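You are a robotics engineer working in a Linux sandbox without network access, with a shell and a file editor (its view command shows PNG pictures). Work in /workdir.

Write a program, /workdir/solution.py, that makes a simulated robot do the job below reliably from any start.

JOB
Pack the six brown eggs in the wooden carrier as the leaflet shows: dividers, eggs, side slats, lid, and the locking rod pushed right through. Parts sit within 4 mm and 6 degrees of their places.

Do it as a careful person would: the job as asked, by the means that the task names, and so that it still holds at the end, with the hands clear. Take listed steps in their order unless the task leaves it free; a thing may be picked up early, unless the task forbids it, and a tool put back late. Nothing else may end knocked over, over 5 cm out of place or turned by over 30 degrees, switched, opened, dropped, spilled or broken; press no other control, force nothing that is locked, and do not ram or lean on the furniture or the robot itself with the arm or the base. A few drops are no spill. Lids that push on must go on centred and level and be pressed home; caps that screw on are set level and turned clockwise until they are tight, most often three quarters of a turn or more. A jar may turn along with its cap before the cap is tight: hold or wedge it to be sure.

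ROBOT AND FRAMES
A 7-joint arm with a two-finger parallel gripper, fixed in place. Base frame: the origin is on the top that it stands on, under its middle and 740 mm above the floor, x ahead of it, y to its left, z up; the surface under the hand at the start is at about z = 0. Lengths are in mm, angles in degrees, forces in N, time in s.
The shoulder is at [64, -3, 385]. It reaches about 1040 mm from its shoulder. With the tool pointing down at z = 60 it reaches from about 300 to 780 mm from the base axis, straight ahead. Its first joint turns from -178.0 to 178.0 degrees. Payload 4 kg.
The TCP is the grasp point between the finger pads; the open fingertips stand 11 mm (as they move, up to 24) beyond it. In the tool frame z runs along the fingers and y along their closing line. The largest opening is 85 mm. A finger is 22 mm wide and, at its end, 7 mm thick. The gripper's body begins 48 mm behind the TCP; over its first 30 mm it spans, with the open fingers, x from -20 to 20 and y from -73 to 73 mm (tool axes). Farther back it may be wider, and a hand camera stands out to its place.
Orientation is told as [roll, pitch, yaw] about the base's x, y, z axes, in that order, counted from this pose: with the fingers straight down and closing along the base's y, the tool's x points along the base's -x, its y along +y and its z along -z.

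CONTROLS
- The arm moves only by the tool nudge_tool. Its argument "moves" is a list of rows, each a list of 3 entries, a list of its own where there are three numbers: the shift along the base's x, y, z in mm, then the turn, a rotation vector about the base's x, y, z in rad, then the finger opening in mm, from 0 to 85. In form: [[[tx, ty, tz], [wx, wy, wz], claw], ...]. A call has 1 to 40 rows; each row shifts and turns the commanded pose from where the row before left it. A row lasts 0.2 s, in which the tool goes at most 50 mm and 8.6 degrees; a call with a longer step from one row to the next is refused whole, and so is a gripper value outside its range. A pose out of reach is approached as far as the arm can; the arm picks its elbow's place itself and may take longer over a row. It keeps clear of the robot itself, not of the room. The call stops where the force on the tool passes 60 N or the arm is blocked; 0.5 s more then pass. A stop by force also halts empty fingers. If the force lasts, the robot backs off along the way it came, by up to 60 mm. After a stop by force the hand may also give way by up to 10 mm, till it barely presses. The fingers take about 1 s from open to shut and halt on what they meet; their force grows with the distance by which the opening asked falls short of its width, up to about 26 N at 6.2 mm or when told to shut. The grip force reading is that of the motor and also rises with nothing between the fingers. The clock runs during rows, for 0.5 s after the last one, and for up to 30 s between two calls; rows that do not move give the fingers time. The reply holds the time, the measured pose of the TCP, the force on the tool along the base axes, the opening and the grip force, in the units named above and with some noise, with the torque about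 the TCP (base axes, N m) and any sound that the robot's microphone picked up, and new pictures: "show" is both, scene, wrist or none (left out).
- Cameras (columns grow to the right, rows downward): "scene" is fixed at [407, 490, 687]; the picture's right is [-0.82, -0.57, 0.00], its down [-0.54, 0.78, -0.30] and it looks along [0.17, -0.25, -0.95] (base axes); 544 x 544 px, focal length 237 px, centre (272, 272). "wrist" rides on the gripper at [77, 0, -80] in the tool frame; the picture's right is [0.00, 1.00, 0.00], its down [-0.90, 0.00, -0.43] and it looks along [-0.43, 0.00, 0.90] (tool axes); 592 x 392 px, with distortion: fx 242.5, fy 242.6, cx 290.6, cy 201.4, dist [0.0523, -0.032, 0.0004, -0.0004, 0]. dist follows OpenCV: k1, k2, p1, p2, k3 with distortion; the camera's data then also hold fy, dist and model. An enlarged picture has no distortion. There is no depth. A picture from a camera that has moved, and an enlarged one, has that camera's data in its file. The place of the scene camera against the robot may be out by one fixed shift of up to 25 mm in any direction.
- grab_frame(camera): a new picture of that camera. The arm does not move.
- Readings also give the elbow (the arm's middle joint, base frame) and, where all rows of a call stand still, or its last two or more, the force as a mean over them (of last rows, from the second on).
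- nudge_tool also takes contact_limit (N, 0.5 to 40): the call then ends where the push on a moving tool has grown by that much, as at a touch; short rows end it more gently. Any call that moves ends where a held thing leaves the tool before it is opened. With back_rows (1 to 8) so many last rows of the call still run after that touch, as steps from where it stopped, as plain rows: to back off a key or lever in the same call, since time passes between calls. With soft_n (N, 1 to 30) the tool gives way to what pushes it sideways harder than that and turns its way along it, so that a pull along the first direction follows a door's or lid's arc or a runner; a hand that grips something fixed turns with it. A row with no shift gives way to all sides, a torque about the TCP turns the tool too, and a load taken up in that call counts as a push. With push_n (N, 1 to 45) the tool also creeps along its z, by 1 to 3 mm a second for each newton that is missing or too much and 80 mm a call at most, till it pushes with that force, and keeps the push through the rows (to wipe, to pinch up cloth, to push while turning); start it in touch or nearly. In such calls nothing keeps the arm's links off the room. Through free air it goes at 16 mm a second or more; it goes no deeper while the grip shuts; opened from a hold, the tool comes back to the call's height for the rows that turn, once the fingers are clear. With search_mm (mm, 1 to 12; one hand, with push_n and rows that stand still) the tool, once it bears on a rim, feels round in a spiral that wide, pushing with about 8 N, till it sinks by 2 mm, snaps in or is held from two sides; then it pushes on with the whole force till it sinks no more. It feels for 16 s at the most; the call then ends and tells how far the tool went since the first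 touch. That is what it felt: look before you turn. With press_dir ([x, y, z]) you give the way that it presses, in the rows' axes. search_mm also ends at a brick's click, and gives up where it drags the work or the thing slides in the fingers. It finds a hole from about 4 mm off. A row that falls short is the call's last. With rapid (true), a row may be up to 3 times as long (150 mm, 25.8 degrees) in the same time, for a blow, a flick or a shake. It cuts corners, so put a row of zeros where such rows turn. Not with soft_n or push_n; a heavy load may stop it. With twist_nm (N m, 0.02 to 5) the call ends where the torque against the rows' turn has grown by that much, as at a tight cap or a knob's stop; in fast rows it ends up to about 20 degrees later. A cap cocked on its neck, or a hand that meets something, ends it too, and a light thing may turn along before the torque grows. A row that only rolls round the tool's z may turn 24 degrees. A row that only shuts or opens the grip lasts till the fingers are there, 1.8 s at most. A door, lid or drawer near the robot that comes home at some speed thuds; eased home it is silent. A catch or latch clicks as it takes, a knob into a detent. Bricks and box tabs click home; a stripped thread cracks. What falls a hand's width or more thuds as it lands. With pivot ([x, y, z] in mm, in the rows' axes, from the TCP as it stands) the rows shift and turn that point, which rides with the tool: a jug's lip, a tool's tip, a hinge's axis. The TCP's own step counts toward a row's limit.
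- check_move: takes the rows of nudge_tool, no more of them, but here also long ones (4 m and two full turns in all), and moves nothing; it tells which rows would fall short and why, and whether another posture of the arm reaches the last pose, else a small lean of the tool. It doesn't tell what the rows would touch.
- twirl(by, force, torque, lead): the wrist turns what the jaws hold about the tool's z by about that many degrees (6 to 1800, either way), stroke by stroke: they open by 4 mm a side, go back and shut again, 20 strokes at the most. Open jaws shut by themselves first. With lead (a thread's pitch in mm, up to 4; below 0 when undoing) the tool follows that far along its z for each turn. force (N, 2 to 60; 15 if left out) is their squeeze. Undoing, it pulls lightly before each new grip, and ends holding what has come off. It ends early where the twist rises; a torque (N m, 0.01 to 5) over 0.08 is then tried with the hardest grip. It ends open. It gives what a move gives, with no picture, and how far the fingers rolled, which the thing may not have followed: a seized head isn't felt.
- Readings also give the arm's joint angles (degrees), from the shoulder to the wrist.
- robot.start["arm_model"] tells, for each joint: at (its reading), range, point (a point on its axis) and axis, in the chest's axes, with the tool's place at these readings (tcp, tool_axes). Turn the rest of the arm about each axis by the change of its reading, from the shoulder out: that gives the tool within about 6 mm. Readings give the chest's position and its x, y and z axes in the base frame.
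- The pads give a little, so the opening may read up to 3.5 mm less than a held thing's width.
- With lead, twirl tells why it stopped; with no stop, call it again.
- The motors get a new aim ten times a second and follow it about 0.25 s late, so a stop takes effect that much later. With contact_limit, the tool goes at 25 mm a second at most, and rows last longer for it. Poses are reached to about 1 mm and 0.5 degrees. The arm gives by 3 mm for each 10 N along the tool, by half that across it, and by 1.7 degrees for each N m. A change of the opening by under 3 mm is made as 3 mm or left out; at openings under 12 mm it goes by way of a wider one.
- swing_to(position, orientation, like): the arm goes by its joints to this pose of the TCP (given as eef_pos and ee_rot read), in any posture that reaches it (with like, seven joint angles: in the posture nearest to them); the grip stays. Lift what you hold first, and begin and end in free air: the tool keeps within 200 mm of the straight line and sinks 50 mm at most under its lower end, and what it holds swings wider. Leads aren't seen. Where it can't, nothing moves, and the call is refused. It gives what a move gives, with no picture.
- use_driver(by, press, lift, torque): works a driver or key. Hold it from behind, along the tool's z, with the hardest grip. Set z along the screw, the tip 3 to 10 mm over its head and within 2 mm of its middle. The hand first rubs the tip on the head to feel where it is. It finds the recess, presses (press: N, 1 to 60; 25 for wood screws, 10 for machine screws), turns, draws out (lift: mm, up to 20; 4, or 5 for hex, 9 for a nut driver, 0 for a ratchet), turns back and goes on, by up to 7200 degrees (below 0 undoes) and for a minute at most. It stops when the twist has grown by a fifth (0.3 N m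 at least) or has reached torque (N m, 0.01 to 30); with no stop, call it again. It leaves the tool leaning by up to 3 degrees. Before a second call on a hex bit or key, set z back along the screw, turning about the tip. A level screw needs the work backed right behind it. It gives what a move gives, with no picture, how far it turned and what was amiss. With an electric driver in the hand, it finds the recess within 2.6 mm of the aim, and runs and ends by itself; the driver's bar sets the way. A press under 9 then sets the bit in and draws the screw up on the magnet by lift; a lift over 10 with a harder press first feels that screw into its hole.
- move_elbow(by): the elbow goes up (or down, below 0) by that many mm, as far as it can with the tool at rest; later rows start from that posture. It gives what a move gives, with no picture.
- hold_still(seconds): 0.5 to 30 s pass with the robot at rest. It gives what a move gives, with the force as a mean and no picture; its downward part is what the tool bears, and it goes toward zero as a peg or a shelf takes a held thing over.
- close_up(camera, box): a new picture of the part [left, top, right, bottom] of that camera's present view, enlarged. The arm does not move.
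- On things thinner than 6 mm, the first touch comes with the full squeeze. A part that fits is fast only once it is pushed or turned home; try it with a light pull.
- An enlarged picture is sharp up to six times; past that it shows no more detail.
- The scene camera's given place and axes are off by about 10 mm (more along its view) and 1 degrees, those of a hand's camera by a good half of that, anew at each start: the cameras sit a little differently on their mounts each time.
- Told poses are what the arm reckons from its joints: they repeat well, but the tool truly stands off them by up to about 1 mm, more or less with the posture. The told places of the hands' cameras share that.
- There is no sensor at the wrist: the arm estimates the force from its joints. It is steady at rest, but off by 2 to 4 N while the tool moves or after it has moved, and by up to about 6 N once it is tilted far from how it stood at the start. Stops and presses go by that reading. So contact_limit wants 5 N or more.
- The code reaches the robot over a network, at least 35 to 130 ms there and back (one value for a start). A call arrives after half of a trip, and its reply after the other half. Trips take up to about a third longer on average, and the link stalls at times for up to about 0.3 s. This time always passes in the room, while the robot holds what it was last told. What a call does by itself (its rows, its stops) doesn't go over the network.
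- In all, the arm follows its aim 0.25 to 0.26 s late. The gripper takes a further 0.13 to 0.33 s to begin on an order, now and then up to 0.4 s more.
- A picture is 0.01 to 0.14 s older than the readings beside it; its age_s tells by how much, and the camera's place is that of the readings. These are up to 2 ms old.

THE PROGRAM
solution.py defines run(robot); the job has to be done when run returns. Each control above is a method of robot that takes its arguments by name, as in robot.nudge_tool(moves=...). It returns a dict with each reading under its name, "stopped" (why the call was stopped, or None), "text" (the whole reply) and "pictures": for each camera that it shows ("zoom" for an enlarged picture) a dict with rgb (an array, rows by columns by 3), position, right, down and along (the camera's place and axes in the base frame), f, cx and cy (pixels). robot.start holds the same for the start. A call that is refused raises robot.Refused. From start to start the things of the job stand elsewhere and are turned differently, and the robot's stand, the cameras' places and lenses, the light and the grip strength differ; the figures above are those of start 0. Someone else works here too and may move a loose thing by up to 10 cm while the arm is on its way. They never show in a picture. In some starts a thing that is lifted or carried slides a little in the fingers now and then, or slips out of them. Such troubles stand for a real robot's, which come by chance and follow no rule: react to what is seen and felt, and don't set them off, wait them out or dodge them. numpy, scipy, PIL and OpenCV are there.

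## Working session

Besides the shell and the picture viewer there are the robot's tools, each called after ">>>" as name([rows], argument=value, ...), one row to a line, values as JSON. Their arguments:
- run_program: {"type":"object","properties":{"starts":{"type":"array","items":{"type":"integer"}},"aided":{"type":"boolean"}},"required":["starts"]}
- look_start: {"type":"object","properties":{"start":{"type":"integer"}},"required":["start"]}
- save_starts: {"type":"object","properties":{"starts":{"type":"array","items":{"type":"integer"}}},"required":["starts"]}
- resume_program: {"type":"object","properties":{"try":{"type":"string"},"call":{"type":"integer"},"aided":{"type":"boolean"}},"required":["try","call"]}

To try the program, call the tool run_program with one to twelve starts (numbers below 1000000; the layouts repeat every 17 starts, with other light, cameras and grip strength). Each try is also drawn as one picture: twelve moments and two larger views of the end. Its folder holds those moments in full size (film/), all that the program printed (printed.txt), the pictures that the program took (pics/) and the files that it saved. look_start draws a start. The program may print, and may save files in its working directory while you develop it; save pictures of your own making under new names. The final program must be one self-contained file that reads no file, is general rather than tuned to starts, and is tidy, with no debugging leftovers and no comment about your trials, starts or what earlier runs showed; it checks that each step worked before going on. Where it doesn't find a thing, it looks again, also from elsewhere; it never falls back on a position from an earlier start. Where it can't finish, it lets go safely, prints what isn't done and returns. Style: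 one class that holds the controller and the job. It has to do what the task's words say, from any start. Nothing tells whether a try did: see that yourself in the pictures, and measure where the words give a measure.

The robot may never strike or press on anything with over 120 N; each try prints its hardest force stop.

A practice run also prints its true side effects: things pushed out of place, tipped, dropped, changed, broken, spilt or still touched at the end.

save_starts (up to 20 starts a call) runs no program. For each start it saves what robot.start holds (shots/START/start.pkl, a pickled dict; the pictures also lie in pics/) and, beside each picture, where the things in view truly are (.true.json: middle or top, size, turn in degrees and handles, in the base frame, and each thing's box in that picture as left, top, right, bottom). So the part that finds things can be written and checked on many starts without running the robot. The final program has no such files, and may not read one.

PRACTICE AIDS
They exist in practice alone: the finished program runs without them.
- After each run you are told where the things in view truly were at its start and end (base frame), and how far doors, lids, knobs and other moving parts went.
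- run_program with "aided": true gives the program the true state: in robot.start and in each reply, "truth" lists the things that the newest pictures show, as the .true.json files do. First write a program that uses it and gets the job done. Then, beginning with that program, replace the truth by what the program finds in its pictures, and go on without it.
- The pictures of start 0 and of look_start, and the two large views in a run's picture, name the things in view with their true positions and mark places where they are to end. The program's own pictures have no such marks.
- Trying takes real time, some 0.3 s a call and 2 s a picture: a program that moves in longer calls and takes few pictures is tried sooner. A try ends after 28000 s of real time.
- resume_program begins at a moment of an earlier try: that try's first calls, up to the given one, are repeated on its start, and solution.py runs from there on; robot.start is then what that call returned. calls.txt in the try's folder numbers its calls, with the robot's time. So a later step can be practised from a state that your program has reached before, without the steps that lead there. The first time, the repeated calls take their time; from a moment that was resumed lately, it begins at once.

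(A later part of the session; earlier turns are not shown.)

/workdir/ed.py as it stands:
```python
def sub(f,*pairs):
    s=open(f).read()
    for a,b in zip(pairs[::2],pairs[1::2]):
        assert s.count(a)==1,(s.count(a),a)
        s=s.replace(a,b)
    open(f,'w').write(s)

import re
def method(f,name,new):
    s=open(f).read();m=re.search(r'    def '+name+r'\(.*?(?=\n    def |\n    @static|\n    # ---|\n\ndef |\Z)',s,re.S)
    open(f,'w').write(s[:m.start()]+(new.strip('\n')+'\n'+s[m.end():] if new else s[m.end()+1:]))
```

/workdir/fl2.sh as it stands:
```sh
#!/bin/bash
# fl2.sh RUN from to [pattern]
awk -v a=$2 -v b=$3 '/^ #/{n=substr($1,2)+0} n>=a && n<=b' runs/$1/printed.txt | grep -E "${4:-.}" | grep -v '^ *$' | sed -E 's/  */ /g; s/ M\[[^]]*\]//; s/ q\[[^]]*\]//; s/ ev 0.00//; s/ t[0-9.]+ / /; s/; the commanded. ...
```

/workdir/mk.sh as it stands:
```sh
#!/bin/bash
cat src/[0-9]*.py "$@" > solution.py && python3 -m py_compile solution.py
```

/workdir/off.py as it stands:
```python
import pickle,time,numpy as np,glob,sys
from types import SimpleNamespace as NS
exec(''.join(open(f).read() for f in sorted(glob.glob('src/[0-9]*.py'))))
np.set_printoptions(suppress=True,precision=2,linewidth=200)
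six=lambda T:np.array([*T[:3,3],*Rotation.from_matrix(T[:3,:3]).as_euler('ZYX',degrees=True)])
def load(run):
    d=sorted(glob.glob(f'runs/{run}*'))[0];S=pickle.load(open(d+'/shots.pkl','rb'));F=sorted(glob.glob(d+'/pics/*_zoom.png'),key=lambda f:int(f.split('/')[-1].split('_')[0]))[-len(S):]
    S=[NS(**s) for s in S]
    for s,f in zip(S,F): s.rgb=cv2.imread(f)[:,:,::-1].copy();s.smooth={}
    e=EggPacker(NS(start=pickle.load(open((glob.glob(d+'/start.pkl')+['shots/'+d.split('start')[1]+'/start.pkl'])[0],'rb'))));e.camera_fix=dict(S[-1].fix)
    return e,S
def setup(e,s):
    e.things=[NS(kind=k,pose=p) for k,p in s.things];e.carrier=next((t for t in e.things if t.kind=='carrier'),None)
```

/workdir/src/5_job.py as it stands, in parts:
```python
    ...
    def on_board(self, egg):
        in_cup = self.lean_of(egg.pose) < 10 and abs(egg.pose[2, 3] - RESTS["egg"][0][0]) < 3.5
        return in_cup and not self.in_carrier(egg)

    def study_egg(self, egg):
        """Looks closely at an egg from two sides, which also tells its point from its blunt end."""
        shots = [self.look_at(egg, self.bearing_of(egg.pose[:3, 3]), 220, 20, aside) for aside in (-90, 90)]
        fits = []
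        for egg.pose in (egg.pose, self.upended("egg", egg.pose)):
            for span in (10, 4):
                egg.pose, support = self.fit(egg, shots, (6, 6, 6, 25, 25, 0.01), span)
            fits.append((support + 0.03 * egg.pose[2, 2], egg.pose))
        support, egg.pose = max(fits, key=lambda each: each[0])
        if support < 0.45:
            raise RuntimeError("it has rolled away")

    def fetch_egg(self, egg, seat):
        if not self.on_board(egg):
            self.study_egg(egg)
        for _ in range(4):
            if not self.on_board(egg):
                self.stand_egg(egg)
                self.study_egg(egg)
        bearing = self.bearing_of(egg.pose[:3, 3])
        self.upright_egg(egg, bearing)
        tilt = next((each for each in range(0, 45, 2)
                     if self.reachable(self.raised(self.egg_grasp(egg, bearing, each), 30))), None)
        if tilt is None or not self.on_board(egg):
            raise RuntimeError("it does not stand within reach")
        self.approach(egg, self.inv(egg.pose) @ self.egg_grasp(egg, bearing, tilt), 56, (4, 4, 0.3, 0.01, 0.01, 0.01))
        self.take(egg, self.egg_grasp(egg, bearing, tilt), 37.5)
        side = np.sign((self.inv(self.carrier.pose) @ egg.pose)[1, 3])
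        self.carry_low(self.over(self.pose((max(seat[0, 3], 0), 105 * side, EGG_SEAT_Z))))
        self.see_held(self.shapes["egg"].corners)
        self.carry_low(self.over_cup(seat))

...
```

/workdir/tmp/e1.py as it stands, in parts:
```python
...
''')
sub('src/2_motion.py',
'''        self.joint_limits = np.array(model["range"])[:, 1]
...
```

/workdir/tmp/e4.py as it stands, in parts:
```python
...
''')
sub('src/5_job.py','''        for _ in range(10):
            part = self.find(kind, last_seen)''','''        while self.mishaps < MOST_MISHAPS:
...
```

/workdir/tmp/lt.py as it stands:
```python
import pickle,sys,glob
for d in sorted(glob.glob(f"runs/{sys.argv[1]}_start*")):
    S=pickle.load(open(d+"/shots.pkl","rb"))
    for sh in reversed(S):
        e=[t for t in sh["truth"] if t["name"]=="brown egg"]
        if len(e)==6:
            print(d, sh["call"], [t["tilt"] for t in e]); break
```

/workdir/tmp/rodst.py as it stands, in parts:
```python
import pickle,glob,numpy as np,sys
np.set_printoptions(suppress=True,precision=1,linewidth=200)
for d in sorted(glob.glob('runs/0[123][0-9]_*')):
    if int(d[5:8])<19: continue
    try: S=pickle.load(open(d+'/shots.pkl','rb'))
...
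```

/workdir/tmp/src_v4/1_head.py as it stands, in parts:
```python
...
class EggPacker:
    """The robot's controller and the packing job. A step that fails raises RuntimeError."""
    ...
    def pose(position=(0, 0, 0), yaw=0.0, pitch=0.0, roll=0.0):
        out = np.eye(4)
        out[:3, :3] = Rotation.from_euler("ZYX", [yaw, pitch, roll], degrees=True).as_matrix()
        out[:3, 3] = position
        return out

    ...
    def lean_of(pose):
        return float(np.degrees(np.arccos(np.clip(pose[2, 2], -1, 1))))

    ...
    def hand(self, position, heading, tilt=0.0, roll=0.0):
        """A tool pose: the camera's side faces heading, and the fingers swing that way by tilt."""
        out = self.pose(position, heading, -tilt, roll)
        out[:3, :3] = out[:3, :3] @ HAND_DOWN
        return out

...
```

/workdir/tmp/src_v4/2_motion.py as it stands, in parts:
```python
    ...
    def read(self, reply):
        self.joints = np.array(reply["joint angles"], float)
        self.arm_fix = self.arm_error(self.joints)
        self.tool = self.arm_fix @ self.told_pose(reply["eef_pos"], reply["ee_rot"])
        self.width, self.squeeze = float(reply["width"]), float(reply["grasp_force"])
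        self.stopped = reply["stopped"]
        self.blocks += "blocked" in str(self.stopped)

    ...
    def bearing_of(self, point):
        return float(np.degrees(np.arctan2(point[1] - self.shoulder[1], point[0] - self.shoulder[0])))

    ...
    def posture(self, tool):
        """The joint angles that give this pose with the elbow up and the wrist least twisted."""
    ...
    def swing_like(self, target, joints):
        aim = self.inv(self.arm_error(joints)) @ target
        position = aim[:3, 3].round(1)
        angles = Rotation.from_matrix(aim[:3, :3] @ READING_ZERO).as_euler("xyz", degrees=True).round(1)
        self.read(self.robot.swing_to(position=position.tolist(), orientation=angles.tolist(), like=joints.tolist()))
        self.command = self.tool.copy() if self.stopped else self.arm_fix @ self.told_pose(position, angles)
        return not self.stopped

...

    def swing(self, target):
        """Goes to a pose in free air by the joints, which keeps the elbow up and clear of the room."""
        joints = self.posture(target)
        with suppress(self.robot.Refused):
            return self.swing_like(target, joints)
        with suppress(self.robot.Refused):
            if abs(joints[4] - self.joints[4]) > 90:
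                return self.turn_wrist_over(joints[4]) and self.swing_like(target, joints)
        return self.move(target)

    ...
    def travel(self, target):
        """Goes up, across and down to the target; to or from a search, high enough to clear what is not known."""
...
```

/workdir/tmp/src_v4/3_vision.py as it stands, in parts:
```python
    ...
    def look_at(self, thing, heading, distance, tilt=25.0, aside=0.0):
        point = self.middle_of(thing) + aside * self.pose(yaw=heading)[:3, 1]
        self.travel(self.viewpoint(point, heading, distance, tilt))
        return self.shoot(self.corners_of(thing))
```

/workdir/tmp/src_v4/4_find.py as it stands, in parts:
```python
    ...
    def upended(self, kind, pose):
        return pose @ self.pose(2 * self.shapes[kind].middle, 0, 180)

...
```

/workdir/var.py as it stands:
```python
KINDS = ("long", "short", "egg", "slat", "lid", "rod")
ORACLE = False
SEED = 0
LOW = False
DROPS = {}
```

View /workdir/tmp/m.jpg

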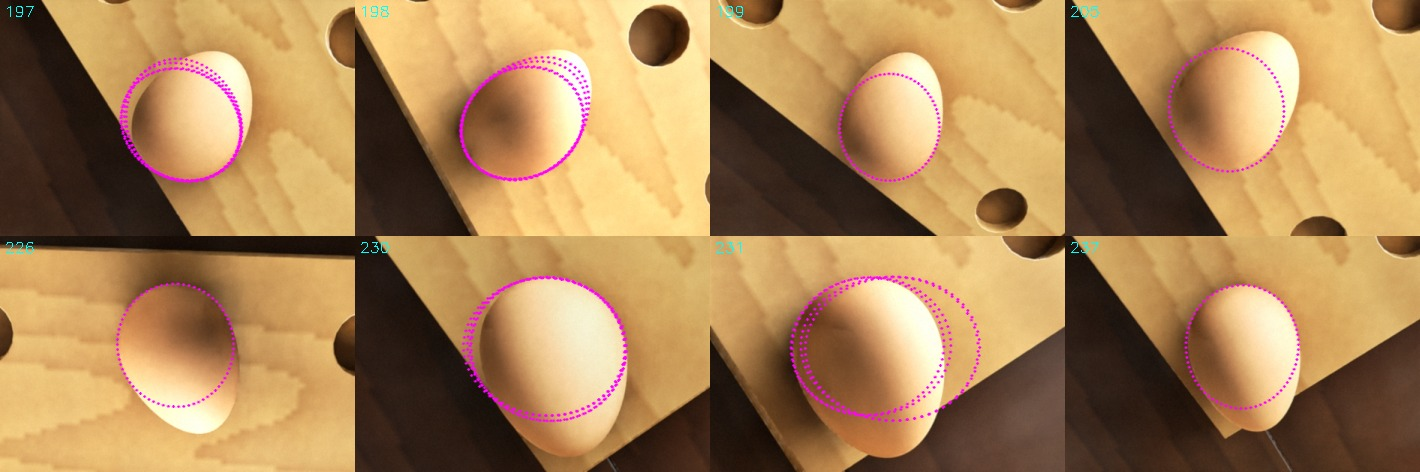

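```bash
cd /workdir && python3 - <<'EOF'
from ed import *
method('src/5_job.py','study_egg','''
    def study_egg(self, egg):
        """Looks closely at an egg from two sides, which tells whether it stands or lies, and where its point is."""
        shots = [self.look_at(egg, self.bearing_of(egg.pose[:3, 3]), 220, 20, aside) for aside in (-90, 90)]
        lying = [self.pose(egg.pose[:3, 3], heading, 70) for heading in range(0, 360, 60)]
        fits = []
        for egg.pose in (egg.pose, self.upended("egg", egg.pose), *lying):
            for span in (10, 4):
                egg.pose, support = self.fit(egg, shots, (6, 6, 6, 25, 25, 0.01), span)
            fits.append((support + 0.03 * egg.pose[2, 2], egg.pose))
        support, egg.pose = max(fits, key=lambda each: each[0])
        if support < 0.45:
            raise RuntimeError("it has rolled away")
''')
sub('src/5_job.py','''        if not self.on_board(egg):
            self.study_egg(egg)
        for _ in range(4):''','''        if self.mishaps or not self.on_board(egg):
            self.study_egg(egg)
        for _ in range(4):''')
EOF
cat > tmp/t_study.py <<'EOF'
import sys,re; sys.path.insert(0,'/workdir')
exec(open('off.py').read())
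for run in sys.argv[1:]:
    e,S=load(run)
    ids=sorted({tuple(eval(m)) for m in re.findall(r'fit egg (\[\d+, \d+\]) study_egg',open(f'runs/{run}/printed.txt').read())})
    for pair in ids[:9]:
        sh=[S[i] for i in pair]; e.camera_fix=dict(sh[0].fix)
        e.things=[NS(kind=k,pose=p,seat=None) for k,p in sh[0].things]
        f0=sh[0].fits[0][1]
        egg=min((t for t in e.things if t.kind=='egg'),key=lambda t:np.linalg.norm((t.pose-f0)[:3,3]))
        it=iter(sh); e.look_at=lambda *a,**k: next(it)
        log=[]; 
        def fit(*a,**k):
            r=EggPacker.fit(e,*a,**k); log.append((round(r[1],2),int(e.lean_of(r[0])))); return r
        e.fit=fit; t=time.process_time()
        try: e.study_egg(egg)
        except RuntimeError as x: print(x)
        tr=min((t for t in sh[1].truth if t['name']=='brown egg'),key=lambda t:np.linalg.norm(t['centre']-egg.pose[:3,3]),default=None)
        print(run[4:],pair,egg.pose[:3,3].round(),round(e.lean_of(egg.pose)),'true',tr and (tr['centre'],tr['tilt']),*[f'{a}/{b}' for a,b in log[1::2]],f'{time.process_time()-t:.0f}s')
EOF
python3 tmp/t_study.py 039_start144 039_start115 039_start146 2>&1 | cut -c1-200
```

```text
start144 (158, 159) [663. 126.  33.] 91 true ([663.0, 126.0, 34.0], 91) 0.48/87 0.81/90 0.19/61 0.46/84 0.38/71 0.16/66 0.51/82 0.67/85 1s
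start144 (164, 165) [642. 148.  36.] 11 true ([642.0, 148.0, 37.0], 11) 0.96/11 0.87/168 0.21/68 0.26/67 0.56/47 0.44/47 0.38/40 0.38/54 1s
start144 (170, 171) [641. 146.  35.] 4 true ([640.0, 146.0, 37.0], 4) 0.94/4 0.93/174 0.2/56 0.26/69 0.47/51 0.42/47 0.31/59 0.61/45 1s
start144 (197, 198) [696. 202.  31.] 82 true ([696.0, 202.0, 32.0], 82) 0.45/40 0.44/155 0.88/82 0.24/50 0.26/52 0.35/85 0.15/66 0.45/51 1s
start144 (211, 212) [696. 202.  31.] 82 true ([696.0, 202.0, 32.0], 82) 0.38/16 0.37/167 0.85/82 0.19/54 0.25/58 0.37/86 0.23/57 0.44/51 1s
start144 (224, 225) [696. 202.  31.] 82 true ([696.0, 202.0, 32.0], 82) 0.42/10 0.35/166 0.86/82 0.15/56 0.24/55 0.4/89 0.22/62 0.44/52 1s
start144 (230, 231) [637. 144.  31.] 79 true ([636.0, 144.0, 32.0], 77) 0.33/9 0.23/161 0.3/62 0.38/47 0.26/50 0.83/78 0.69/73 0.26/48 2s
start144 (244, 245) [636. 144.  31.] 78 true ([636.0, 144.0, 32.0], 77) 0.44/25 0.35/171 0.28/55 0.34/50 0.38/48 0.88/77 0.69/70 0.26/47 1s
start144 (250, 251) [643. 150.  34.] 51 true ([643.0, 151.0, 34.0], 51) 0.48/22 0.32/166 0.22/47 0.96/50 0.35/46 0.35/46 0.34/71 0.32/49 1s
start115 (160, 161) [685.  57.  20.] 111 true ([685.0, 57.0, 20.0], 110) 0.98/110 0.53/67 0.54/51 0.64/92 0.15/61 0.46/64 0.47/73 0.14/50 1s
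start115 (166, 167) [713. 225.  34.] 59 true ([713.0, 225.0, 34.0], 57) 0.94/58 0.56/132 0.91/57 0.29/49 0.32/53 0.28/75 0.18/54 0.54/52 1s
start115 (172, 173) [664. 167.  36.] 10 true ([664.0, 167.0, 37.0], 10) 0.96/10 0.91/169 0.33/47 0.24/63 0.24/74 0.38/41 0.38/42 0.38/56 1s
start115 (178, 179) [665. 165.  36.] 4 true ([665.0, 165.0, 37.0], 4) 0.95/3 0.92/175 0.17/74 0.36/96 0.49/94 0.34/46 0.42/44 0.63/43 1s
start146 (164, 165) [749.  54.  35.] 41 true ([749.0, 53.0, 35.0], 40) 0.61/33 0.47/156 0.94/41 0.37/43 0.22/54 0.32/92 0.4/51 0.43/36 1s
start146 (170, 171) [745.  54.  36.] 4 true ([744.0, 53.0, 37.0], 4) 0.94/4 0.9/174 0.22/56 0.28/66 0.37/83 0.37/52 0.38/52 0.64/45 1s
```

```bash
cd /workdir && tail -25 tail.py; cat > tmp/exp_elbow.py <<'EOF'

def run(robot):
    p = EggPacker(robot)
    p.claw = 0.0
    def show(tag): print(tag, p.tool[:3, 3].round(), p.joints.round(), p.width, flush=True)
    show("start")
    here = p.tool.copy()
    goal = p.posture(here); print("goal", goal.round())
    q0 = p.joints.copy()
    for share in (0.33, 0.66, 1.0):
        try:
            p.swing_like(here, q0 + share * (goal - q0)); show(share)
        except robot.Refused as e: print("refused", share, e)
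    try:
        p.travel(p.hand((449, 64, 195), -43.4, 22)); show("end")
    except Exception as e: print(e)
EOF
./mk.sh tmp/exp_elbow.py
```

```text
        key = ("egg", len([t for t in s.things if t.seat is not None]))
        rng = np.random.default_rng(int(abs(s.views["scene"]["position"][0]) * 100) + key[1] + SEED)
        if key not in s.dropped and rng.random() < DROPS.get("egg", 0):
            s.dropped[key] = 1; u = rng.uniform(0.35, 1.0); L = s.line(s.command, target, 5); super().carry_low(L[int(u * len(L))])
            if LOW: s.move(s.raised(s.command, -75), 5, contact_limit=6); s.move(s.raised(s.command, 3))
            c = s.claw; print("DROP egg", round(u, 2), s.tool[:3, 3], "call", s.robot.n); s.grip(min(85, s.width + 10)); s.move(s.overhead(s.command, 140)); s.grip(c); raise RuntimeError("dropped")
        s.dropped[key] = 1; super().carry_low(target); print("  carried at", s.tool[2, 3])
    def lay_on_post(s, *a): print("LAY_ON_POST call", s.robot.n); return super().lay_on_post(*a)
    def stand_egg(s, *a): print("STAND_EGG call", s.robot.n); return super().stand_egg(*a)
    def survey(s, turn): print("SURVEY", turn); return super().survey(turn)
    def find(s, kind, last_seen=()): print("FIND", kind, len(last_seen)); return super().find(kind, last_seen)
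    def find_carrier(s): print("REFIND carrier"); return super().find_carrier()
    def pack(s, kind, place, seat, *a):
        if kind not in KINDS: return
        try: super().pack(kind, place, seat, *a)
        except RuntimeError as e:
            if not DROPS: raise
            raise
        t = next(t for t in s.things if t.seat is seat); print("RESULT", kind, _six(s.inv(s.carrier.pose @ seat) @ t.pose), "call", s.robot.n)
def run(robot):
    d = Dev(_Spy(robot))
    try: d.run()
    except Exception:
        print("ERROR", _tb.format_exc().replace("\n", " | ")[-330:]); d.robot.grab_frame(camera="scene"); d.shoot()
    _pk.dump(d.cands, open("cands.pkl", "wb")); _pk.dump(robot.start, open("start.pkl", "wb")); _pk.dump(d.shots, open("shots.pkl", "wb")); print(" \n" * 1500)
```

```bash
cd /workdir && sed -i 's/fits.append((support + 0.03 \* egg.pose\[2, 2\], egg.pose))/fits.append((support + 0.05 * egg.pose[2, 2], egg.pose))/' src/5_job.py && grep -n "0.05 \* egg.pose" src/5_job.py; ./mk.sh tmp/exp_elbow.py
```

```text
467:            fits.append((support + 0.05 * egg.pose[2, 2], egg.pose))
```

>>> resume_program(try="039_start142", call=134)

```text
start 142: the program crashed; ended at 258 s after 0 calls; force stops 0; side effects: carrier cross2 is still touched; picture: runs/040_start142/film.png
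truly, at the start (base frame, mm): egg carrier middle [486.0, 70.0, 64.0], turned 47.0 degrees; long divider middle [350.0, -117.0, 24.0], turned 25.0 degrees; short divider middle [384.0, -189.0, 24.0], turned 25.0 degrees; side slat middle [333.0, -81.0, 26.0], turned 25.0 degrees; short divider middle [367.0, -153.0, 24.0], turned 25.0 degrees; side slat middle [316.0, -45.0, 26.0], turned 25.0 degrees; brown egg middle [673.0, 204.0, 37.0], turned 47.0 degrees; brown egg middle [724.0, 259.0, 37.0], turned 47.0 degrees; brown egg middle [776.0, 314.0, 37.0], turned 47.0 degrees; brown egg middle [728.0, 153.0, 37.0], turned 47.0 degrees; brown egg middle [779.0, 208.0, 37.0], turned 47.0 degrees; brown egg middle [830.0, 262.0, 37.0], turned 47.0 degrees; carrier lid middle [563.0, 315.0, 15.0], turned 50.0 degrees; locking rod middle [237.0, 13.0, 28.0], turned -30.0 degrees; slotted board middle [350.0, -117.0, 9.0], turned 25.0 degrees
truly, at the end (base frame, mm): egg carrier middle [486.0, 69.0, 64.0], turned 47.0 degrees; long divider middle [486.0, 70.0, 26.0], turned 47.0 degrees; short divider middle [384.0, -189.0, 24.0], turned 25.0 degrees; side slat middle [333.0, -81.0, 26.0], turned 25.0 degrees; short divider middle [437.0, -37.0, 176.0], turned 25.0 degrees; side slat middle [316.0, -45.0, 26.0], turned 25.0 degrees; brown egg middle [673.0, 204.0, 37.0], turned 47.0 degrees; brown egg middle [724.0, 259.0, 37.0], turned 47.0 degrees; brown egg middle [776.0, 314.0, 37.0], turned 47.0 degrees; brown egg middle [728.0, 153.0, 37.0], turned 47.0 degrees; brown egg middle [779.0, 208.0, 37.0], turned 47.0 degrees; brown egg middle [830.0, 262.0, 37.0], turned 47.0 degrees; carrier lid middle [563.0, 315.0, 15.0], turned 50.0 degrees; locking rod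 middle [237.0, 13.0, 28.0], turned -29.0 degrees; slotted board middle [350.0, -117.0, 9.0], turned 25.0 degrees; rod rest middle [236.0, 12.0, 15.0], turned 61.0 degrees
Traceback (most recent call last):
  File "solution.py", line 1861, in run
    p = EggPacker(robot)
  File "solution.py", line 89, in __init__
    self.mount = self.inv(self.tool) @ self.told_camera(self.views["wrist"])
                                                        ~~~~~~~~~~^^^^^^^^^
KeyError: 'wrist'
```

```bash
cd /workdir && python3 - <<'EOF'
s=open('tmp/exp_elbow.py').read()
s=s.replace("    p = EggPacker(robot)\n","""    import pickle
    p = EggPacker(SimpleNamespace(start=pickle.load(open('/workdir/runs/039_start142/start.pkl', 'rb'))))
    p.robot = robot; p.read(robot.start); p.command = p.tool.copy()
""")
open('tmp/exp_elbow.py','w').write(s)
import pickle
st=pickle.load(open('runs/039_start142/start.pkl','rb'))
st={k:v for k,v in st.items() if k not in('truth','text')}
st['pictures']={c:{k:(v if k!='rgb' else None) for k,v in p.items()} for c,p in st['pictures'].items()}
import numpy as np
def plain(x):
    if isinstance(x,dict): return {k:plain(v) for k,v in x.items()}
    if isinstance(x,np.ndarray): return x.tolist()
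    return x
s=s.replace("pickle.load(open('/workdir/runs/039_start142/start.pkl', 'rb'))",repr(plain(st)))
open('tmp/exp_elbow2.py','w').write(s)
EOF
./mk.sh tmp/exp_elbow2.py
```

```text
(no output)
```

>>> resume_program(try="039_start142", call=134)

```text
start 142: the program ran to its end; ended at 281 s after 9 calls; force stops 0; side effects: carrier cross2 is still touched; picture: runs/041_start142/film.png
truly, at the start (base frame, mm): egg carrier middle [486.0, 70.0, 64.0], turned 47.0 degrees; long divider middle [350.0, -117.0, 24.0], turned 25.0 degrees; short divider middle [384.0, -189.0, 24.0], turned 25.0 degrees; side slat middle [333.0, -81.0, 26.0], turned 25.0 degrees; short divider middle [367.0, -153.0, 24.0], turned 25.0 degrees; side slat middle [316.0, -45.0, 26.0], turned 25.0 degrees; brown egg middle [673.0, 204.0, 37.0], turned 47.0 degrees; brown egg middle [724.0, 259.0, 37.0], turned 47.0 degrees; brown egg middle [776.0, 314.0, 37.0], turned 47.0 degrees; brown egg middle [728.0, 153.0, 37.0], turned 47.0 degrees; brown egg middle [779.0, 208.0, 37.0], turned 47.0 degrees; brown egg middle [830.0, 262.0, 37.0], turned 47.0 degrees; carrier lid middle [563.0, 315.0, 15.0], turned 50.0 degrees; locking rod middle [237.0, 13.0, 28.0], turned -30.0 degrees; slotted board middle [350.0, -117.0, 9.0], turned 25.0 degrees
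truly, at the end (base frame, mm): egg carrier middle [486.0, 69.0, 64.0], turned 47.0 degrees; long divider middle [486.0, 70.0, 26.0], turned 47.0 degrees; short divider middle [384.0, -189.0, 24.0], turned 25.0 degrees; side slat middle [333.0, -81.0, 26.0], turned 25.0 degrees; short divider middle [466.0, 48.0, 176.0], turned -44.0 degrees; side slat middle [316.0, -45.0, 26.0], turned 25.0 degrees; brown egg middle [673.0, 204.0, 37.0], turned 47.0 degrees; brown egg middle [724.0, 259.0, 37.0], turned 47.0 degrees; brown egg middle [776.0, 314.0, 37.0], turned 47.0 degrees; brown egg middle [728.0, 153.0, 37.0], turned 47.0 degrees; brown egg middle [779.0, 208.0, 37.0], turned 47.0 degrees; brown egg middle [830.0, 262.0, 37.0], turned 47.0 degrees; carrier lid middle [563.0, 315.0, 15.0], turned 50.0 degrees; locking rod middle [237.0, 13.0, 28.0], turned -29.0 degrees; slotted board middle [350.0, -117.0, 9.0], turned 25.0 degrees; rod rest middle [236.0, 12.0, 15.0], turned 61.0 degrees
start [416. -48. 195.] [ 28.  37.  70. 139. -82.  54. 129.] 4.0
goal [-21.  22.   0. 137. -72.  16. 115.]
0.33 [416. -47. 195.] [ 14.  26.  46. 139. -81.  36. 125.] 4.0
0.66 [416. -48. 195.] [ -3.  22.  22. 138. -78.  25. 121.] 4.0
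1.0 [416. -48. 195.] [-22.  22.  -1. 137. -72.  16. 116.] 4.0
end [449.  64. 195.] [  27.   27.    2.  125.   47.   27. -110.] 4.0
```

```bash
cd /workdir && python3 - <<'EOF'
from ed import *
sub('src/2_motion.py','''    def swing(self, target):
        """Goes to a pose in free air by the joints, which keeps the elbow up and clear of the room."""
        joints = self.posture(target)
''','''    def raise_elbow(self):
        """Brings up an elbow that has drifted aside, by steps that hardly move the tool."""
        with suppress(self.robot.Refused):
            for _ in range(4):
                if abs(self.joints[2]) > 25:
                    step = (self.posture(self.command) - self.joints) * (1, 1, 1, 1, 0, 0, 0) * 25 / abs(self.joints[2])
                    if not self.swing_like(self.command, self.joints + step):
                        return False
        return True

    def swing(self, target):
        """Goes to a pose in free air by the joints, which keeps the elbow up and clear of the room."""
        if self.held and not self.raise_elbow():
            return False
        joints = self.posture(target)
''')
EOF
./mk.sh tail.py var.py; awk 'length>120' src/*.py
```

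```text
(no output)
```

>>> run_program(starts=[142,144,148,150,151,152,153,154,155,156], aided=true)

```text
start 142: the program ran to its end; ended at 1161 s after 714 calls; force stops 0; side effects: none; picture: runs/042_start142/film.png
truly, at the start (base frame, mm): egg carrier middle [486.0, 70.0, 64.0], turned 47.0 degrees; long divider middle [350.0, -117.0, 24.0], turned 25.0 degrees; short divider middle [384.0, -189.0, 24.0], turned 25.0 degrees; side slat middle [333.0, -81.0, 26.0], turned 25.0 degrees; short divider middle [367.0, -153.0, 24.0], turned 25.0 degrees; side slat middle [316.0, -45.0, 26.0], turned 25.0 degrees; brown egg middle [673.0, 204.0, 37.0], turned 47.0 degrees; brown egg middle [724.0, 259.0, 37.0], turned 47.0 degrees; brown egg middle [776.0, 314.0, 37.0], turned 47.0 degrees; brown egg middle [728.0, 153.0, 37.0], turned 47.0 degrees; brown egg middle [779.0, 208.0, 37.0], turned 47.0 degrees; brown egg middle [830.0, 262.0, 37.0], turned 47.0 degrees; carrier lid middle [563.0, 315.0, 15.0], turned 50.0 degrees; locking rod middle [237.0, 13.0, 28.0], turned -30.0 degrees; slotted board middle [350.0, -117.0, 9.0], turned 25.0 degrees
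truly, at the end (base frame, mm): egg carrier middle [486.0, 70.0, 64.0], turned 47.0 degrees; side slat middle [442.0, 111.0, 56.0], turned 47.0 degrees; carrier lid middle [486.0, 70.0, 87.0], turned 47.0 degrees; locking rod middle [483.0, 66.0, 109.0], turned 137.0 degrees; carrier leaflet middle [291.0, 348.0, 133.0], turned 44.0 degrees; rod rest middle [236.0, 12.0, 15.0], turned 60.0 degrees; slotted board middle [350.0, -118.0, 9.0], turned 25.0 degrees; egg board middle [751.0, 233.0, 7.0], turned 47.0 degrees

start 144: the program ran to its end; ended at 1386 s after 801 calls; force stops 0; side effects: none; picture: runs/042_start144/film.png
truly, at the start (base frame, mm): egg carrier middle [470.0, 81.0, 64.0], turned 24.0 degrees; long divider middle [319.0, -140.0, 24.0], turned 29.0 degrees; short divider middle [358.0, -210.0, 24.0], turned 29.0 degrees; side slat middle [299.0, -106.0, 26.0], turned 29.0 degrees; short divider middle [338.0, -175.0, 24.0], turned 29.0 degrees; side slat middle [279.0, -71.0, 26.0], turned 29.0 degrees; brown egg middle [642.0, 147.0, 37.0], turned 49.0 degrees; brown egg middle [691.0, 203.0, 37.0], turned 49.0 degrees; brown egg middle [741.0, 259.0, 37.0], turned 49.0 degrees; brown egg middle [698.0, 97.0, 37.0], turned 49.0 degrees; brown egg middle [748.0, 153.0, 37.0], turned 49.0 degrees; brown egg middle [797.0, 210.0, 37.0], turned 49.0 degrees; carrier lid middle [626.0, 390.0, 15.0], turned 21.0 degrees; locking rod middle [227.0, 25.0, 28.0], turned -43.0 degrees; carrier leaflet middle [238.0, 292.0, 133.0], turned 49.0 degrees; egg board middle [719.0, 178.0, 7.0], turned 49.0 degrees
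truly, at the end (base frame, mm): egg carrier middle [470.0, 81.0, 64.0], turned 24.0 degrees; side slat middle [495.0, 27.0, 56.0], turned 24.0 degrees; carrier lid middle [470.0, 80.0, 87.0], turned 24.0 degrees; locking rod middle [467.0, 80.0, 109.0], turned 114.0 degrees; carrier leaflet middle [238.0, 292.0, 133.0], turned 49.0 degrees; rod rest middle [226.0, 25.0, 15.0], turned 47.0 degrees; egg board middle [719.0, 178.0, 7.0], turned 49.0 degrees; slotted board middle [319.0, -141.0, 9.0], turned 29.0 degrees

start 148: the program ran to its end; ended at 1191 s after 718 calls; force stops 0; side effects: none; picture: runs/042_start148/film.png
truly, at the start (base frame, mm): egg carrier middle [468.0, 121.0, 64.0], turned 47.0 degrees; long divider middle [340.0, -176.0, 24.0], turned 59.0 degrees; short divider middle [409.0, -217.0, 24.0], turned 59.0 degrees; side slat middle [305.0, -156.0, 26.0], turned 59.0 degrees; short divider middle [374.0, -196.0, 24.0], turned 59.0 degrees; side slat middle [271.0, -135.0, 26.0], turned 59.0 degrees; brown egg middle [636.0, 167.0, 37.0], turned 45.0 degrees; brown egg middle [689.0, 220.0, 37.0], turned 45.0 degrees; brown egg middle [743.0, 273.0, 37.0], turned 45.0 degrees; brown egg middle [689.0, 114.0, 37.0], turned 45.0 degrees; brown egg middle [742.0, 167.0, 37.0], turned 45.0 degrees; brown egg middle [796.0, 219.0, 37.0], turned 45.0 degrees; carrier lid middle [633.0, 361.0, 15.0], turned 38.0 degrees; locking rod middle [257.0, -40.0, 28.0], turned -45.0 degrees; slotted board middle [340.0, -176.0, 9.0], turned 59.0 degrees; rod rest middle [256.0, -41.0, 15.0], turned 45.0 degrees
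truly, at the end (base frame, mm): egg carrier middle [468.0, 122.0, 64.0], turned 47.0 degrees; side slat middle [424.0, 163.0, 56.0], turned -133.0 degrees; carrier lid middle [468.0, 122.0, 87.0], turned 47.0 degrees; locking rod middle [465.0, 119.0, 109.0], turned 137.0 degrees; carrier leaflet middle [268.0, 300.0, 133.0], turned 41.0 degrees; rod rest middle [256.0, -41.0, 15.0], turned 45.0 degrees; egg board middle [715.0, 193.0, 7.0], turned 45.0 degrees; slotted board middle [340.0, -176.0, 9.0], turned 59.0 degrees

start 150: the program ran to its end; ended at 1446 s after 891 calls; force stops 0; side effects: none; picture: runs/042_start150/film.png
truly, at the start (base frame, mm): egg carrier middle [480.0, 89.0, 64.0], turned 71.0 degrees; long divider middle [300.0, -210.0, 24.0], turned 55.0 degrees; short divider middle [366.0, -256.0, 24.0], turned 55.0 degrees; side slat middle [267.0, -188.0, 26.0], turned 55.0 degrees; short divider middle [333.0, -233.0, 24.0], turned 55.0 degrees; side slat middle [234.0, -165.0, 26.0], turned 55.0 degrees; brown egg middle [666.0, 166.0, 37.0], turned 55.0 degrees; brown egg middle [709.0, 227.0, 37.0], turned 55.0 degrees; brown egg middle [753.0, 288.0, 37.0], turned 55.0 degrees; brown egg middle [727.0, 122.0, 37.0], turned 55.0 degrees; brown egg middle [771.0, 184.0, 37.0], turned 55.0 degrees; brown egg middle [814.0, 245.0, 37.0], turned 55.0 degrees; carrier lid middle [587.0, 320.0, 15.0], turned 47.0 degrees; locking rod middle [198.0, -43.0, 28.0], turned -56.0 degrees; slotted board middle [300.0, -210.0, 9.0], turned 55.0 degrees; rod rest middle [197.0, -43.0, 15.0], turned 35.0 degrees
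truly, at the end (base frame, mm): egg carrier middle [480.0, 90.0, 64.0], turned 71.0 degrees; side slat middle [423.0, 109.0, 56.0], turned -109.0 degrees; carrier lid middle [481.0, 89.0, 87.0], turned 71.0 degrees; locking rod middle [479.0, 85.0, 109.0], turned 161.0 degrees; carrier leaflet middle [258.0, 281.0, 133.0], turned 50.0 degrees; rod rest middle [197.0, -43.0, 15.0], turned 35.0 degrees; egg board middle [740.0, 205.0, 7.0], turned 55.0 degrees; slotted board middle [300.0, -210.0, 9.0], turned 55.0 degrees

start 151: the program ran to its end; ended at 1357 s after 836 calls; force stops 0; side effects: none; picture: runs/042_start151/film.png
truly, at the start (base frame, mm): egg carrier middle [488.0, 83.0, 64.0], turned 50.0 degrees; long divider middle [325.0, -191.0, 24.0], turned 39.0 degrees; short divider middle [376.0, -253.0, 24.0], turned 39.0 degrees; side slat middle [300.0, -160.0, 26.0], turned 39.0 degrees; short divider middle [351.0, -222.0, 24.0], turned 39.0 degrees; side slat middle [274.0, -129.0, 26.0], turned 39.0 degrees; brown egg middle [658.0, 166.0, 37.0], turned 37.0 degrees; brown egg middle [718.0, 211.0, 37.0], turned 37.0 degrees; brown egg middle [778.0, 256.0, 37.0], turned 37.0 degrees; brown egg middle [703.0, 106.0, 37.0], turned 37.0 degrees; brown egg middle [763.0, 151.0, 37.0], turned 37.0 degrees; brown egg middle [823.0, 196.0, 37.0], turned 37.0 degrees; carrier lid middle [621.0, 329.0, 15.0], turned 38.0 degrees; locking rod middle [195.0, -125.0, 28.0], turned -45.0 degrees; carrier leaflet middle [258.0, 292.0, 133.0], turned 43.0 degrees
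truly, at the end (base frame, mm): egg carrier middle [487.0, 83.0, 64.0], turned 50.0 degrees; side slat middle [442.0, 121.0, 56.0], turned 51.0 degrees; carrier lid middle [489.0, 83.0, 87.0], turned 50.0 degrees; locking rod middle [485.0, 80.0, 109.0], turned 140.0 degrees; carrier leaflet middle [258.0, 292.0, 133.0], turned 43.0 degrees; egg board middle [740.0, 181.0, 7.0], turned 37.0 degrees; slotted board middle [326.0, -192.0, 9.0], turned 40.0 degrees; rod rest middle [194.0, -125.0, 15.0], turned 45.0 degrees

start 152: the program ran to its end; ended at 1290 s after 766 calls; force stops 0; side effects: none; picture: runs/042_start152/film.png
truly, at the start (base frame, mm): egg carrier middle [452.0, 74.0, 64.0], turned 34.0 degrees; long divider middle [325.0, -144.0, 24.0], turned 54.0 degrees; short divider middle [390.0, -190.0, 24.0], turned 54.0 degrees; side slat middle [293.0, -120.0, 26.0], turned 54.0 degrees; short divider middle [358.0, -167.0, 24.0], turned 54.0 degrees; side slat middle [261.0, -97.0, 26.0], turned 54.0 degrees; brown egg middle [644.0, 154.0, 37.0], turned 52.0 degrees; brown egg middle [690.0, 213.0, 37.0], turned 52.0 degrees; brown egg middle [736.0, 272.0, 37.0], turned 52.0 degrees; brown egg middle [703.0, 108.0, 37.0], turned 52.0 degrees; brown egg middle [749.0, 167.0, 37.0], turned 52.0 degrees; brown egg middle [795.0, 226.0, 37.0], turned 52.0 degrees; carrier lid middle [574.0, 333.0, 15.0], turned 46.0 degrees; locking rod middle [202.0, -56.0, 28.0], turned -42.0 degrees; carrier leaflet middle [259.0, 304.0, 133.0], turned 49.0 degrees
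truly, at the end (base frame, mm): egg carrier middle [522.0, 32.0, 64.0], turned 32.0 degrees; side slat middle [554.0, -19.0, 56.0], turned 32.0 degrees; carrier lid middle [522.0, 32.0, 87.0], turned 32.0 degrees; locking rod middle [518.0, 30.0, 109.0], turned 122.0 degrees; egg board middle [719.0, 190.0, 7.0], turned 52.0 degrees; slotted board middle [325.0, -144.0, 9.0], turned 54.0 degrees; carrier leaflet middle [259.0, 304.0, 133.0], turned 49.0 degrees; rod rest middle [201.0, -56.0, 15.0], turned 48.0 degrees

start 153: the program ran to its end; ended at 1267 s after 766 calls; force stops 0; side effects: none; picture: runs/042_start153/film.png
truly, at the start (base frame, mm): egg carrier middle [544.0, 84.0, 64.0], turned 24.0 degrees; long divider middle [366.0, -116.0, 24.0], turned 66.0 degrees; short divider middle [439.0, -148.0, 24.0], turned 66.0 degrees; side slat middle [329.0, -99.0, 26.0], turned 66.0 degrees; short divider middle [403.0, -132.0, 24.0], turned 66.0 degrees; side slat middle [293.0, -83.0, 26.0], turned 66.0 degrees; brown egg middle [672.0, 210.0, 37.0], turned 47.0 degrees; brown egg middle [723.0, 265.0, 37.0], turned 47.0 degrees; brown egg middle [774.0, 320.0, 37.0], turned 47.0 degrees; brown egg middle [726.0, 159.0, 37.0], turned 47.0 degrees; brown egg middle [778.0, 214.0, 37.0], turned 47.0 degrees; brown egg middle [829.0, 269.0, 37.0], turned 47.0 degrees; carrier lid middle [623.0, 415.0, 15.0], turned 21.0 degrees; locking rod middle [292.0, 65.0, 28.0], turned -44.0 degrees; slotted board middle [366.0, -116.0, 9.0], turned 66.0 degrees
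truly, at the end (base frame, mm): egg carrier middle [545.0, 84.0, 64.0], turned 24.0 degrees; side slat middle [520.0, 138.0, 56.0], turned 24.0 degrees; carrier lid middle [545.0, 83.0, 87.0], turned 24.0 degrees; locking rod middle [541.0, 82.0, 109.0], turned 114.0 degrees; carrier leaflet middle [278.0, 243.0, 133.0], turned 45.0 degrees; rod rest middle [292.0, 64.0, 15.0], turned 46.0 degrees; egg board middle [750.0, 239.0, 7.0], turned 47.0 degrees; slotted board middle [366.0, -116.0, 9.0], turned 66.0 degrees

start 154: the program ran to its end; ended at 1317 s after 775 calls; force stops 0; side effects: none; picture: runs/042_start154/film.png
truly, at the start (base frame, mm): egg carrier middle [451.0, 47.0, 64.0], turned 51.0 degrees; long divider middle [326.0, -171.0, 24.0], turned 49.0 degrees; short divider middle [387.0, -223.0, 24.0], turned 49.0 degrees; side slat middle [296.0, -145.0, 26.0], turned 49.0 degrees; short divider middle [356.0, -197.0, 24.0], turned 49.0 degrees; side slat middle [265.0, -119.0, 26.0], turned 49.0 degrees; brown egg middle [648.0, 182.0, 37.0], turned 31.0 degrees; brown egg middle [712.0, 222.0, 37.0], turned 31.0 degrees; brown egg middle [776.0, 261.0, 37.0], turned 31.0 degrees; brown egg middle [687.0, 119.0, 37.0], turned 31.0 degrees; brown egg middle [751.0, 158.0, 37.0], turned 31.0 degrees; brown egg middle [815.0, 197.0, 37.0], turned 31.0 degrees; carrier lid middle [628.0, 348.0, 15.0], turned 45.0 degrees; locking rod middle [252.0, 22.0, 28.0], turned -48.0 degrees; slotted board middle [326.0, -171.0, 9.0], turned 49.0 degrees; rod rest middle [251.0, 21.0, 15.0], turned 42.0 degrees
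truly, at the end (base frame, mm): egg carrier middle [451.0, 47.0, 64.0], turned 51.0 degrees; side slat middle [404.0, 85.0, 56.0], turned 51.0 degrees; carrier lid middle [452.0, 46.0, 87.0], turned 51.0 degrees; locking rod middle [449.0, 43.0, 109.0], turned 141.0 degrees; carrier leaflet middle [300.0, 288.0, 133.0], turned 46.0 degrees; rod rest middle [251.0, 21.0, 15.0], turned 42.0 degrees; slotted board middle [326.0, -171.0, 9.0], turned 49.0 degrees; egg board middle [731.0, 190.0, 7.0], turned 31.0 degrees

start 155: the program ran to its end; ended at 1317 s after 779 calls; force stops 0; side effects: none; picture: runs/042_start155/film.png
truly, at the start (base frame, mm): egg carrier middle [503.0, 100.0, 64.0], turned 40.0 degrees; long divider middle [360.0, -98.0, 24.0], turned 71.0 degrees; short divider middle [435.0, -125.0, 24.0], turned 71.0 degrees; side slat middle [322.0, -85.0, 26.0], turned 71.0 degrees; short divider middle [398.0, -112.0, 24.0], turned 71.0 degrees; side slat middle [284.0, -72.0, 26.0], turned 71.0 degrees; brown egg middle [679.0, 211.0, 37.0], turned 42.0 degrees; brown egg middle [735.0, 261.0, 37.0], turned 42.0 degrees; brown egg middle [791.0, 311.0, 37.0], turned 42.0 degrees; brown egg middle [729.0, 155.0, 37.0], turned 42.0 degrees; brown egg middle [785.0, 205.0, 37.0], turned 42.0 degrees; brown egg middle [841.0, 255.0, 37.0], turned 42.0 degrees; carrier lid middle [603.0, 317.0, 15.0], turned 44.0 degrees; locking rod middle [208.0, 0.0, 28.0], turned -42.0 degrees; slotted board middle [360.0, -98.0, 9.0], turned 71.0 degrees
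truly, at the end (base frame, mm): egg carrier middle [504.0, 100.0, 64.0], turned 40.0 degrees; side slat middle [465.0, 147.0, 56.0], turned 40.0 degrees; carrier lid middle [505.0, 100.0, 87.0], turned 40.0 degrees; locking rod middle [500.0, 97.0, 109.0], turned 130.0 degrees; carrier leaflet middle [307.0, 294.0, 133.0], turned 45.0 degrees; slotted board middle [360.0, -99.0, 9.0], turned 71.0 degrees; rod rest middle [207.0, 0.0, 15.0], turned 48.0 degrees; egg board middle [760.0, 233.0, 7.0], turned 42.0 degrees

start 156: the program ran to its end; ended at 1432 s after 848 calls; force stops 0; side effects: none; picture: runs/042_start156/film.png
truly, at the start (base frame, mm): egg carrier middle [507.0, 86.0, 64.0], turned 52.0 degrees; long divider middle [378.0, -115.0, 24.0], turned 33.0 degrees; short divider middle [421.0, -183.0, 24.0], turned 33.0 degrees; side slat middle [357.0, -81.0, 26.0], turned 33.0 degrees; short divider middle [400.0, -149.0, 24.0], turned 33.0 degrees; side slat middle [335.0, -48.0, 26.0], turned 33.0 degrees; brown egg middle [685.0, 176.0, 37.0], turned 48.0 degrees; brown egg middle [735.0, 232.0, 37.0], turned 48.0 degrees; brown egg middle [786.0, 287.0, 37.0], turned 48.0 degrees; brown egg middle [740.0, 126.0, 37.0], turned 48.0 degrees; brown egg middle [791.0, 181.0, 37.0], turned 48.0 degrees; brown egg middle [841.0, 236.0, 37.0], turned 48.0 degrees; carrier lid middle [656.0, 356.0, 15.0], turned 44.0 degrees; locking rod middle [232.0, 17.0, 28.0], turned -56.0 degrees; carrier leaflet middle [316.0, 354.0, 133.0], turned 45.0 degrees; slotted board middle [378.0, -115.0, 9.0], turned 33.0 degrees
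truly, at the end (base frame, mm): egg carrier middle [507.0, 87.0, 64.0], turned 52.0 degrees; side slat middle [460.0, 124.0, 56.0], turned 52.0 degrees; carrier lid middle [508.0, 86.0, 87.0], turned 52.0 degrees; locking rod middle [504.0, 84.0, 109.0], turned 142.0 degrees; carrier leaflet middle [316.0, 354.0, 133.0], turned 45.0 degrees; slotted board middle [379.0, -115.0, 9.0], turned 33.0 degrees; rod rest middle [230.0, 16.0, 15.0], turned 34.0 degrees; egg board middle [762.0, 206.0, 7.0], turned 48.0 degrees
```

```bash
cd /workdir; rm -rf tmp/src_v5; cp -r src tmp/src_v5; python3 ev.py 042 600; python3 tmp/lt.py 042
```

```text
042_start142/printed.txt +long120 REFUSED swing_to {'position': [470.3, -19.8, 194.7], 'orient +short157 +short197 +egg246 +egg288 +egg340 +egg385 +egg431 +egg477 +slat547 +slat588 +lid632 +rod713 DONE
042_start144/printed.txt +long126 SLIP@139z155 [333,-178,24]y29t180 +short228 +short269 +egg318 +egg366 +egg414 +egg463 +egg520 +egg575 +slat648 +slat691 +lid729 +rod800 DONE
042_start148/printed.txt +long118 +short156 +short195 +egg257 +egg299 +egg343 +egg386 +egg427 +egg477 +slat550 +slat590 +lid635 +rod717 DONE
042_start150/printed.txt SLIP@91z85 [480,89,174]y71t0 +long172 SLIP@187z159 [471,61,175]y-19t180 +short238 +short278 +egg331 +egg382 +egg439 +egg491 +egg542 +egg602 +egg669 +slat741 +slat779 +lid814 +rod890 DONE
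042_start151/printed.txt +long113 +short148 +short187 +egg277 +egg355 +egg402 +egg443 +egg519 +egg600 +slat668 +slat707 +lid751 +rod835 DONE
042_start152/printed.txt CAL False [-4.49  2.91 -6.21 -0.48 -0.34 -0.7 ] [451.56  76. +long155 +short193 +short235 +egg291 +egg336 +egg378 +egg421 +egg464 +egg516 +slat586 +slat641 +lid682 +rod765 DONE
042_start153/printed.txt +long117 +short152 +short189 +egg254 +egg295 +egg339 +egg413 +egg490 +egg531 +slat602 +slat642 +lid686 +rod765 DONE
042_start154/printed.txt +long117 +short154 +short195 +egg248 +egg295 +egg371 +egg413 +egg490 +egg535 +slat603 +slat646 +lid691 +rod774 DONE
042_start155/printed.txt +long117 +short150 +short188 +egg277 +egg321 +egg364 +egg408 +egg494 +egg541 +slat613 +slat653 +lid695 +rod778 DONE
042_start156/printed.txt +long120 SLIP@134z192 [608,20,2]y-107t90 +short224 LAY224 +short294 +egg344 +egg395 +egg446 +egg495 +egg580 +egg632 +slat701 +slat741 +lid777 +rod847 DONE
runs/042_start142 713 [2, 1, 3, 2, 1, 2]
runs/042_start144 800 [3, 2, 4, 7, 3, 6]
runs/042_start148 717 [1, 1, 2, 3, 1, 1]
runs/042_start150 890 [1, 1, 2, 2, 2, 1]
runs/042_start151 835 [4, 2, 2, 2, 2, 1]
runs/042_start152 765 [3, 1, 1, 3, 1, 3]
runs/042_start153 765 [3, 0, 1, 2, 1, 1]
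runs/042_start154 774 [4, 3, 2, 3, 2, 0]
runs/042_start155 778 [3, 3, 1, 3, 1, 1]
runs/042_start156 847 [1, 0, 3, 1, 1, 3]
```

```bash
cd /workdir && cat tmp/lt.py; ./fl2.sh 042_start144 300 730 'TRUTH brown|see_eggs|RESULT' 130 | tail -50
```

```text
import pickle,sys,glob
for d in sorted(glob.glob(f"runs/{sys.argv[1]}_start*")):
    S=pickle.load(open(d+"/shots.pkl","rb"))
    for sh in reversed(S):
        e=[t for t in sh["truth"] if t["name"]=="brown egg"]
        if len(e)==6:
            print(d, sh["call"], [t["tilt"] for t in e]); break
 TRUTH brown egg [428,30,35] 59.0 1
 fit egg [86,88,90,91] see_eggs sup 0.9 d[-0.6 -0.0 -0.5 -0. -0.8 0.3] -> [427.9 30.9 33.9 23.6 -0.7 0.2] 
RESULT egg [-0.4 -0.0 -0.7 -0.0 -0.7 0.2] call 318
 TRUTH brown egg [405,83,74] 64.0 0
 TRUTH brown egg [405,83,35] 68.0 3
 fit egg [103,105,107,108] see_eggs sup 0.9 d[0.1 -0.3 -1.2 -0.0 -1.2 2.7 ] -> [405.2 83.9 33.1 23.7 -1.1 2.8] 
RESULT egg [0.1 0.2 -1.5 -0.0 -1.1 2.8] call 366
 TRUTH brown egg [427,177,106] 55.0 0
 TRUTH brown egg [481,53,74] 55.0 2
 TRUTH brown egg [481,54,35] 55.0 1
 fit egg [120,122,124,125] see_eggs sup 0.9 d[-0.2 0.6 -0.7 0. -0.1 -0.0] -> [481.2 54.4 33.8 23.7 -0.1 -0.4] 
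RESULT egg [-0.4 0.0 -0.8 0.0 -0.1 -0.4] call 414
 TRUTH brown egg [458,107,75] 60.0 0
 TRUTH brown egg [458,107,35] 61.0 0
 fit egg [137,139,141,142] see_eggs sup 0.8 d[0.1 0.6 -0.4 0. 0.3 0.1] -> [457.8 107.5 34.2 23.8 0.3 0.1] 
RESULT egg [-0.0 0.6 -0.5 -0.0 0.3 0.1] call 463
 TRUTH brown egg [480,199,104] 51.0 4
 TRUTH brown egg [534,77,75] 52.0 2
 TRUTH brown egg [534,78,35] 51.0 3
 fit egg [154,156,158,159] see_eggs sup 0.9 d[-0.1 0.1 -0.8 -0. -1.2 0.1] -> [534.0 77.9 34.0 23.9 -1.1 -2.7] 
RESULT egg [-0.5 0.2 -0.6 0.1 -1.1 -2.7] call 520
 TRUTH brown egg [566,9,101] 62.0 3
 TRUTH brown egg [511,130,75] 62.0 1
 fit egg [171,173,175,176] see_eggs sup 0.9 d[0.2 -0.2 -0.9 0.0 -1.9 -0.6] -> [511.0 130.3 33.8 23.6 -2.0 -0.6 ] 
RESULT egg [-0.2 -0.0 -0.8 -0.1 -2.0 -0.6 ] call 575
 fit egg [178,185,192,198] see_eggs sup 0.9 d[-0.5 0.5 -0.5 0.0 -1.1 -2.4] -> [533.7 78.1 34.1 23.8 -1.1 -2.4] 
 fit egg [179,186,193,199] see_eggs sup 0.9 d[-0.3 -0.0 -0.6 -0. -2.4 0. ] -> [510.9 130.5 34.0 23.8 -2.4 0. ] 
 fit egg [180,187,194,200] see_eggs sup 0.9 d[-0.5 0.1 -0.4 0. -0.5 -0.3] -> [481. 54.4 34.2 23.8 -0.5 -0.3] 
 fit egg [181,188,195,201] see_eggs sup 0.9 d[-0.2 0.1 -0.3 -0. 0.1 -0.3 ] -> [457.9 107.3 34.3 23.8 0.1 -0.3 ] 
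 fit egg [182,189,196,202] see_eggs sup 0.9 d[-0.5 0. -0.5 -0.0 -1.3 0.7] -> [428.1 30.9 34.1 23.8 -1.3 0.7] 
 fit egg [183,190,197,203] see_eggs sup 0.9 d[-0.2 -0.3 -0.6 -0.0 -1.2 3.0] -> [405.2 83.5 34.1 23.7 -1.2 3.0] 
 TRUTH brown egg [511,130,35] 62.0 2
RESULT slat [-0.0 0.0 0. 0.1 0.2 -0.1 ] call 648
RESULT slat [1.1 0.2 -0.1 -0.0 0.0 -0.0] call 691
 TRUTH brown egg [429,31,35] 58.0 3
 TRUTH brown egg [406,83,35] 68.0 7
 TRUTH brown egg [459,107,35] 62.0 3
 TRUTH brown egg [512,130,35] 65.0 6
RESULT lid [-0.5 -0.3 0.3 0.2 0.0 0.1] call 729
```

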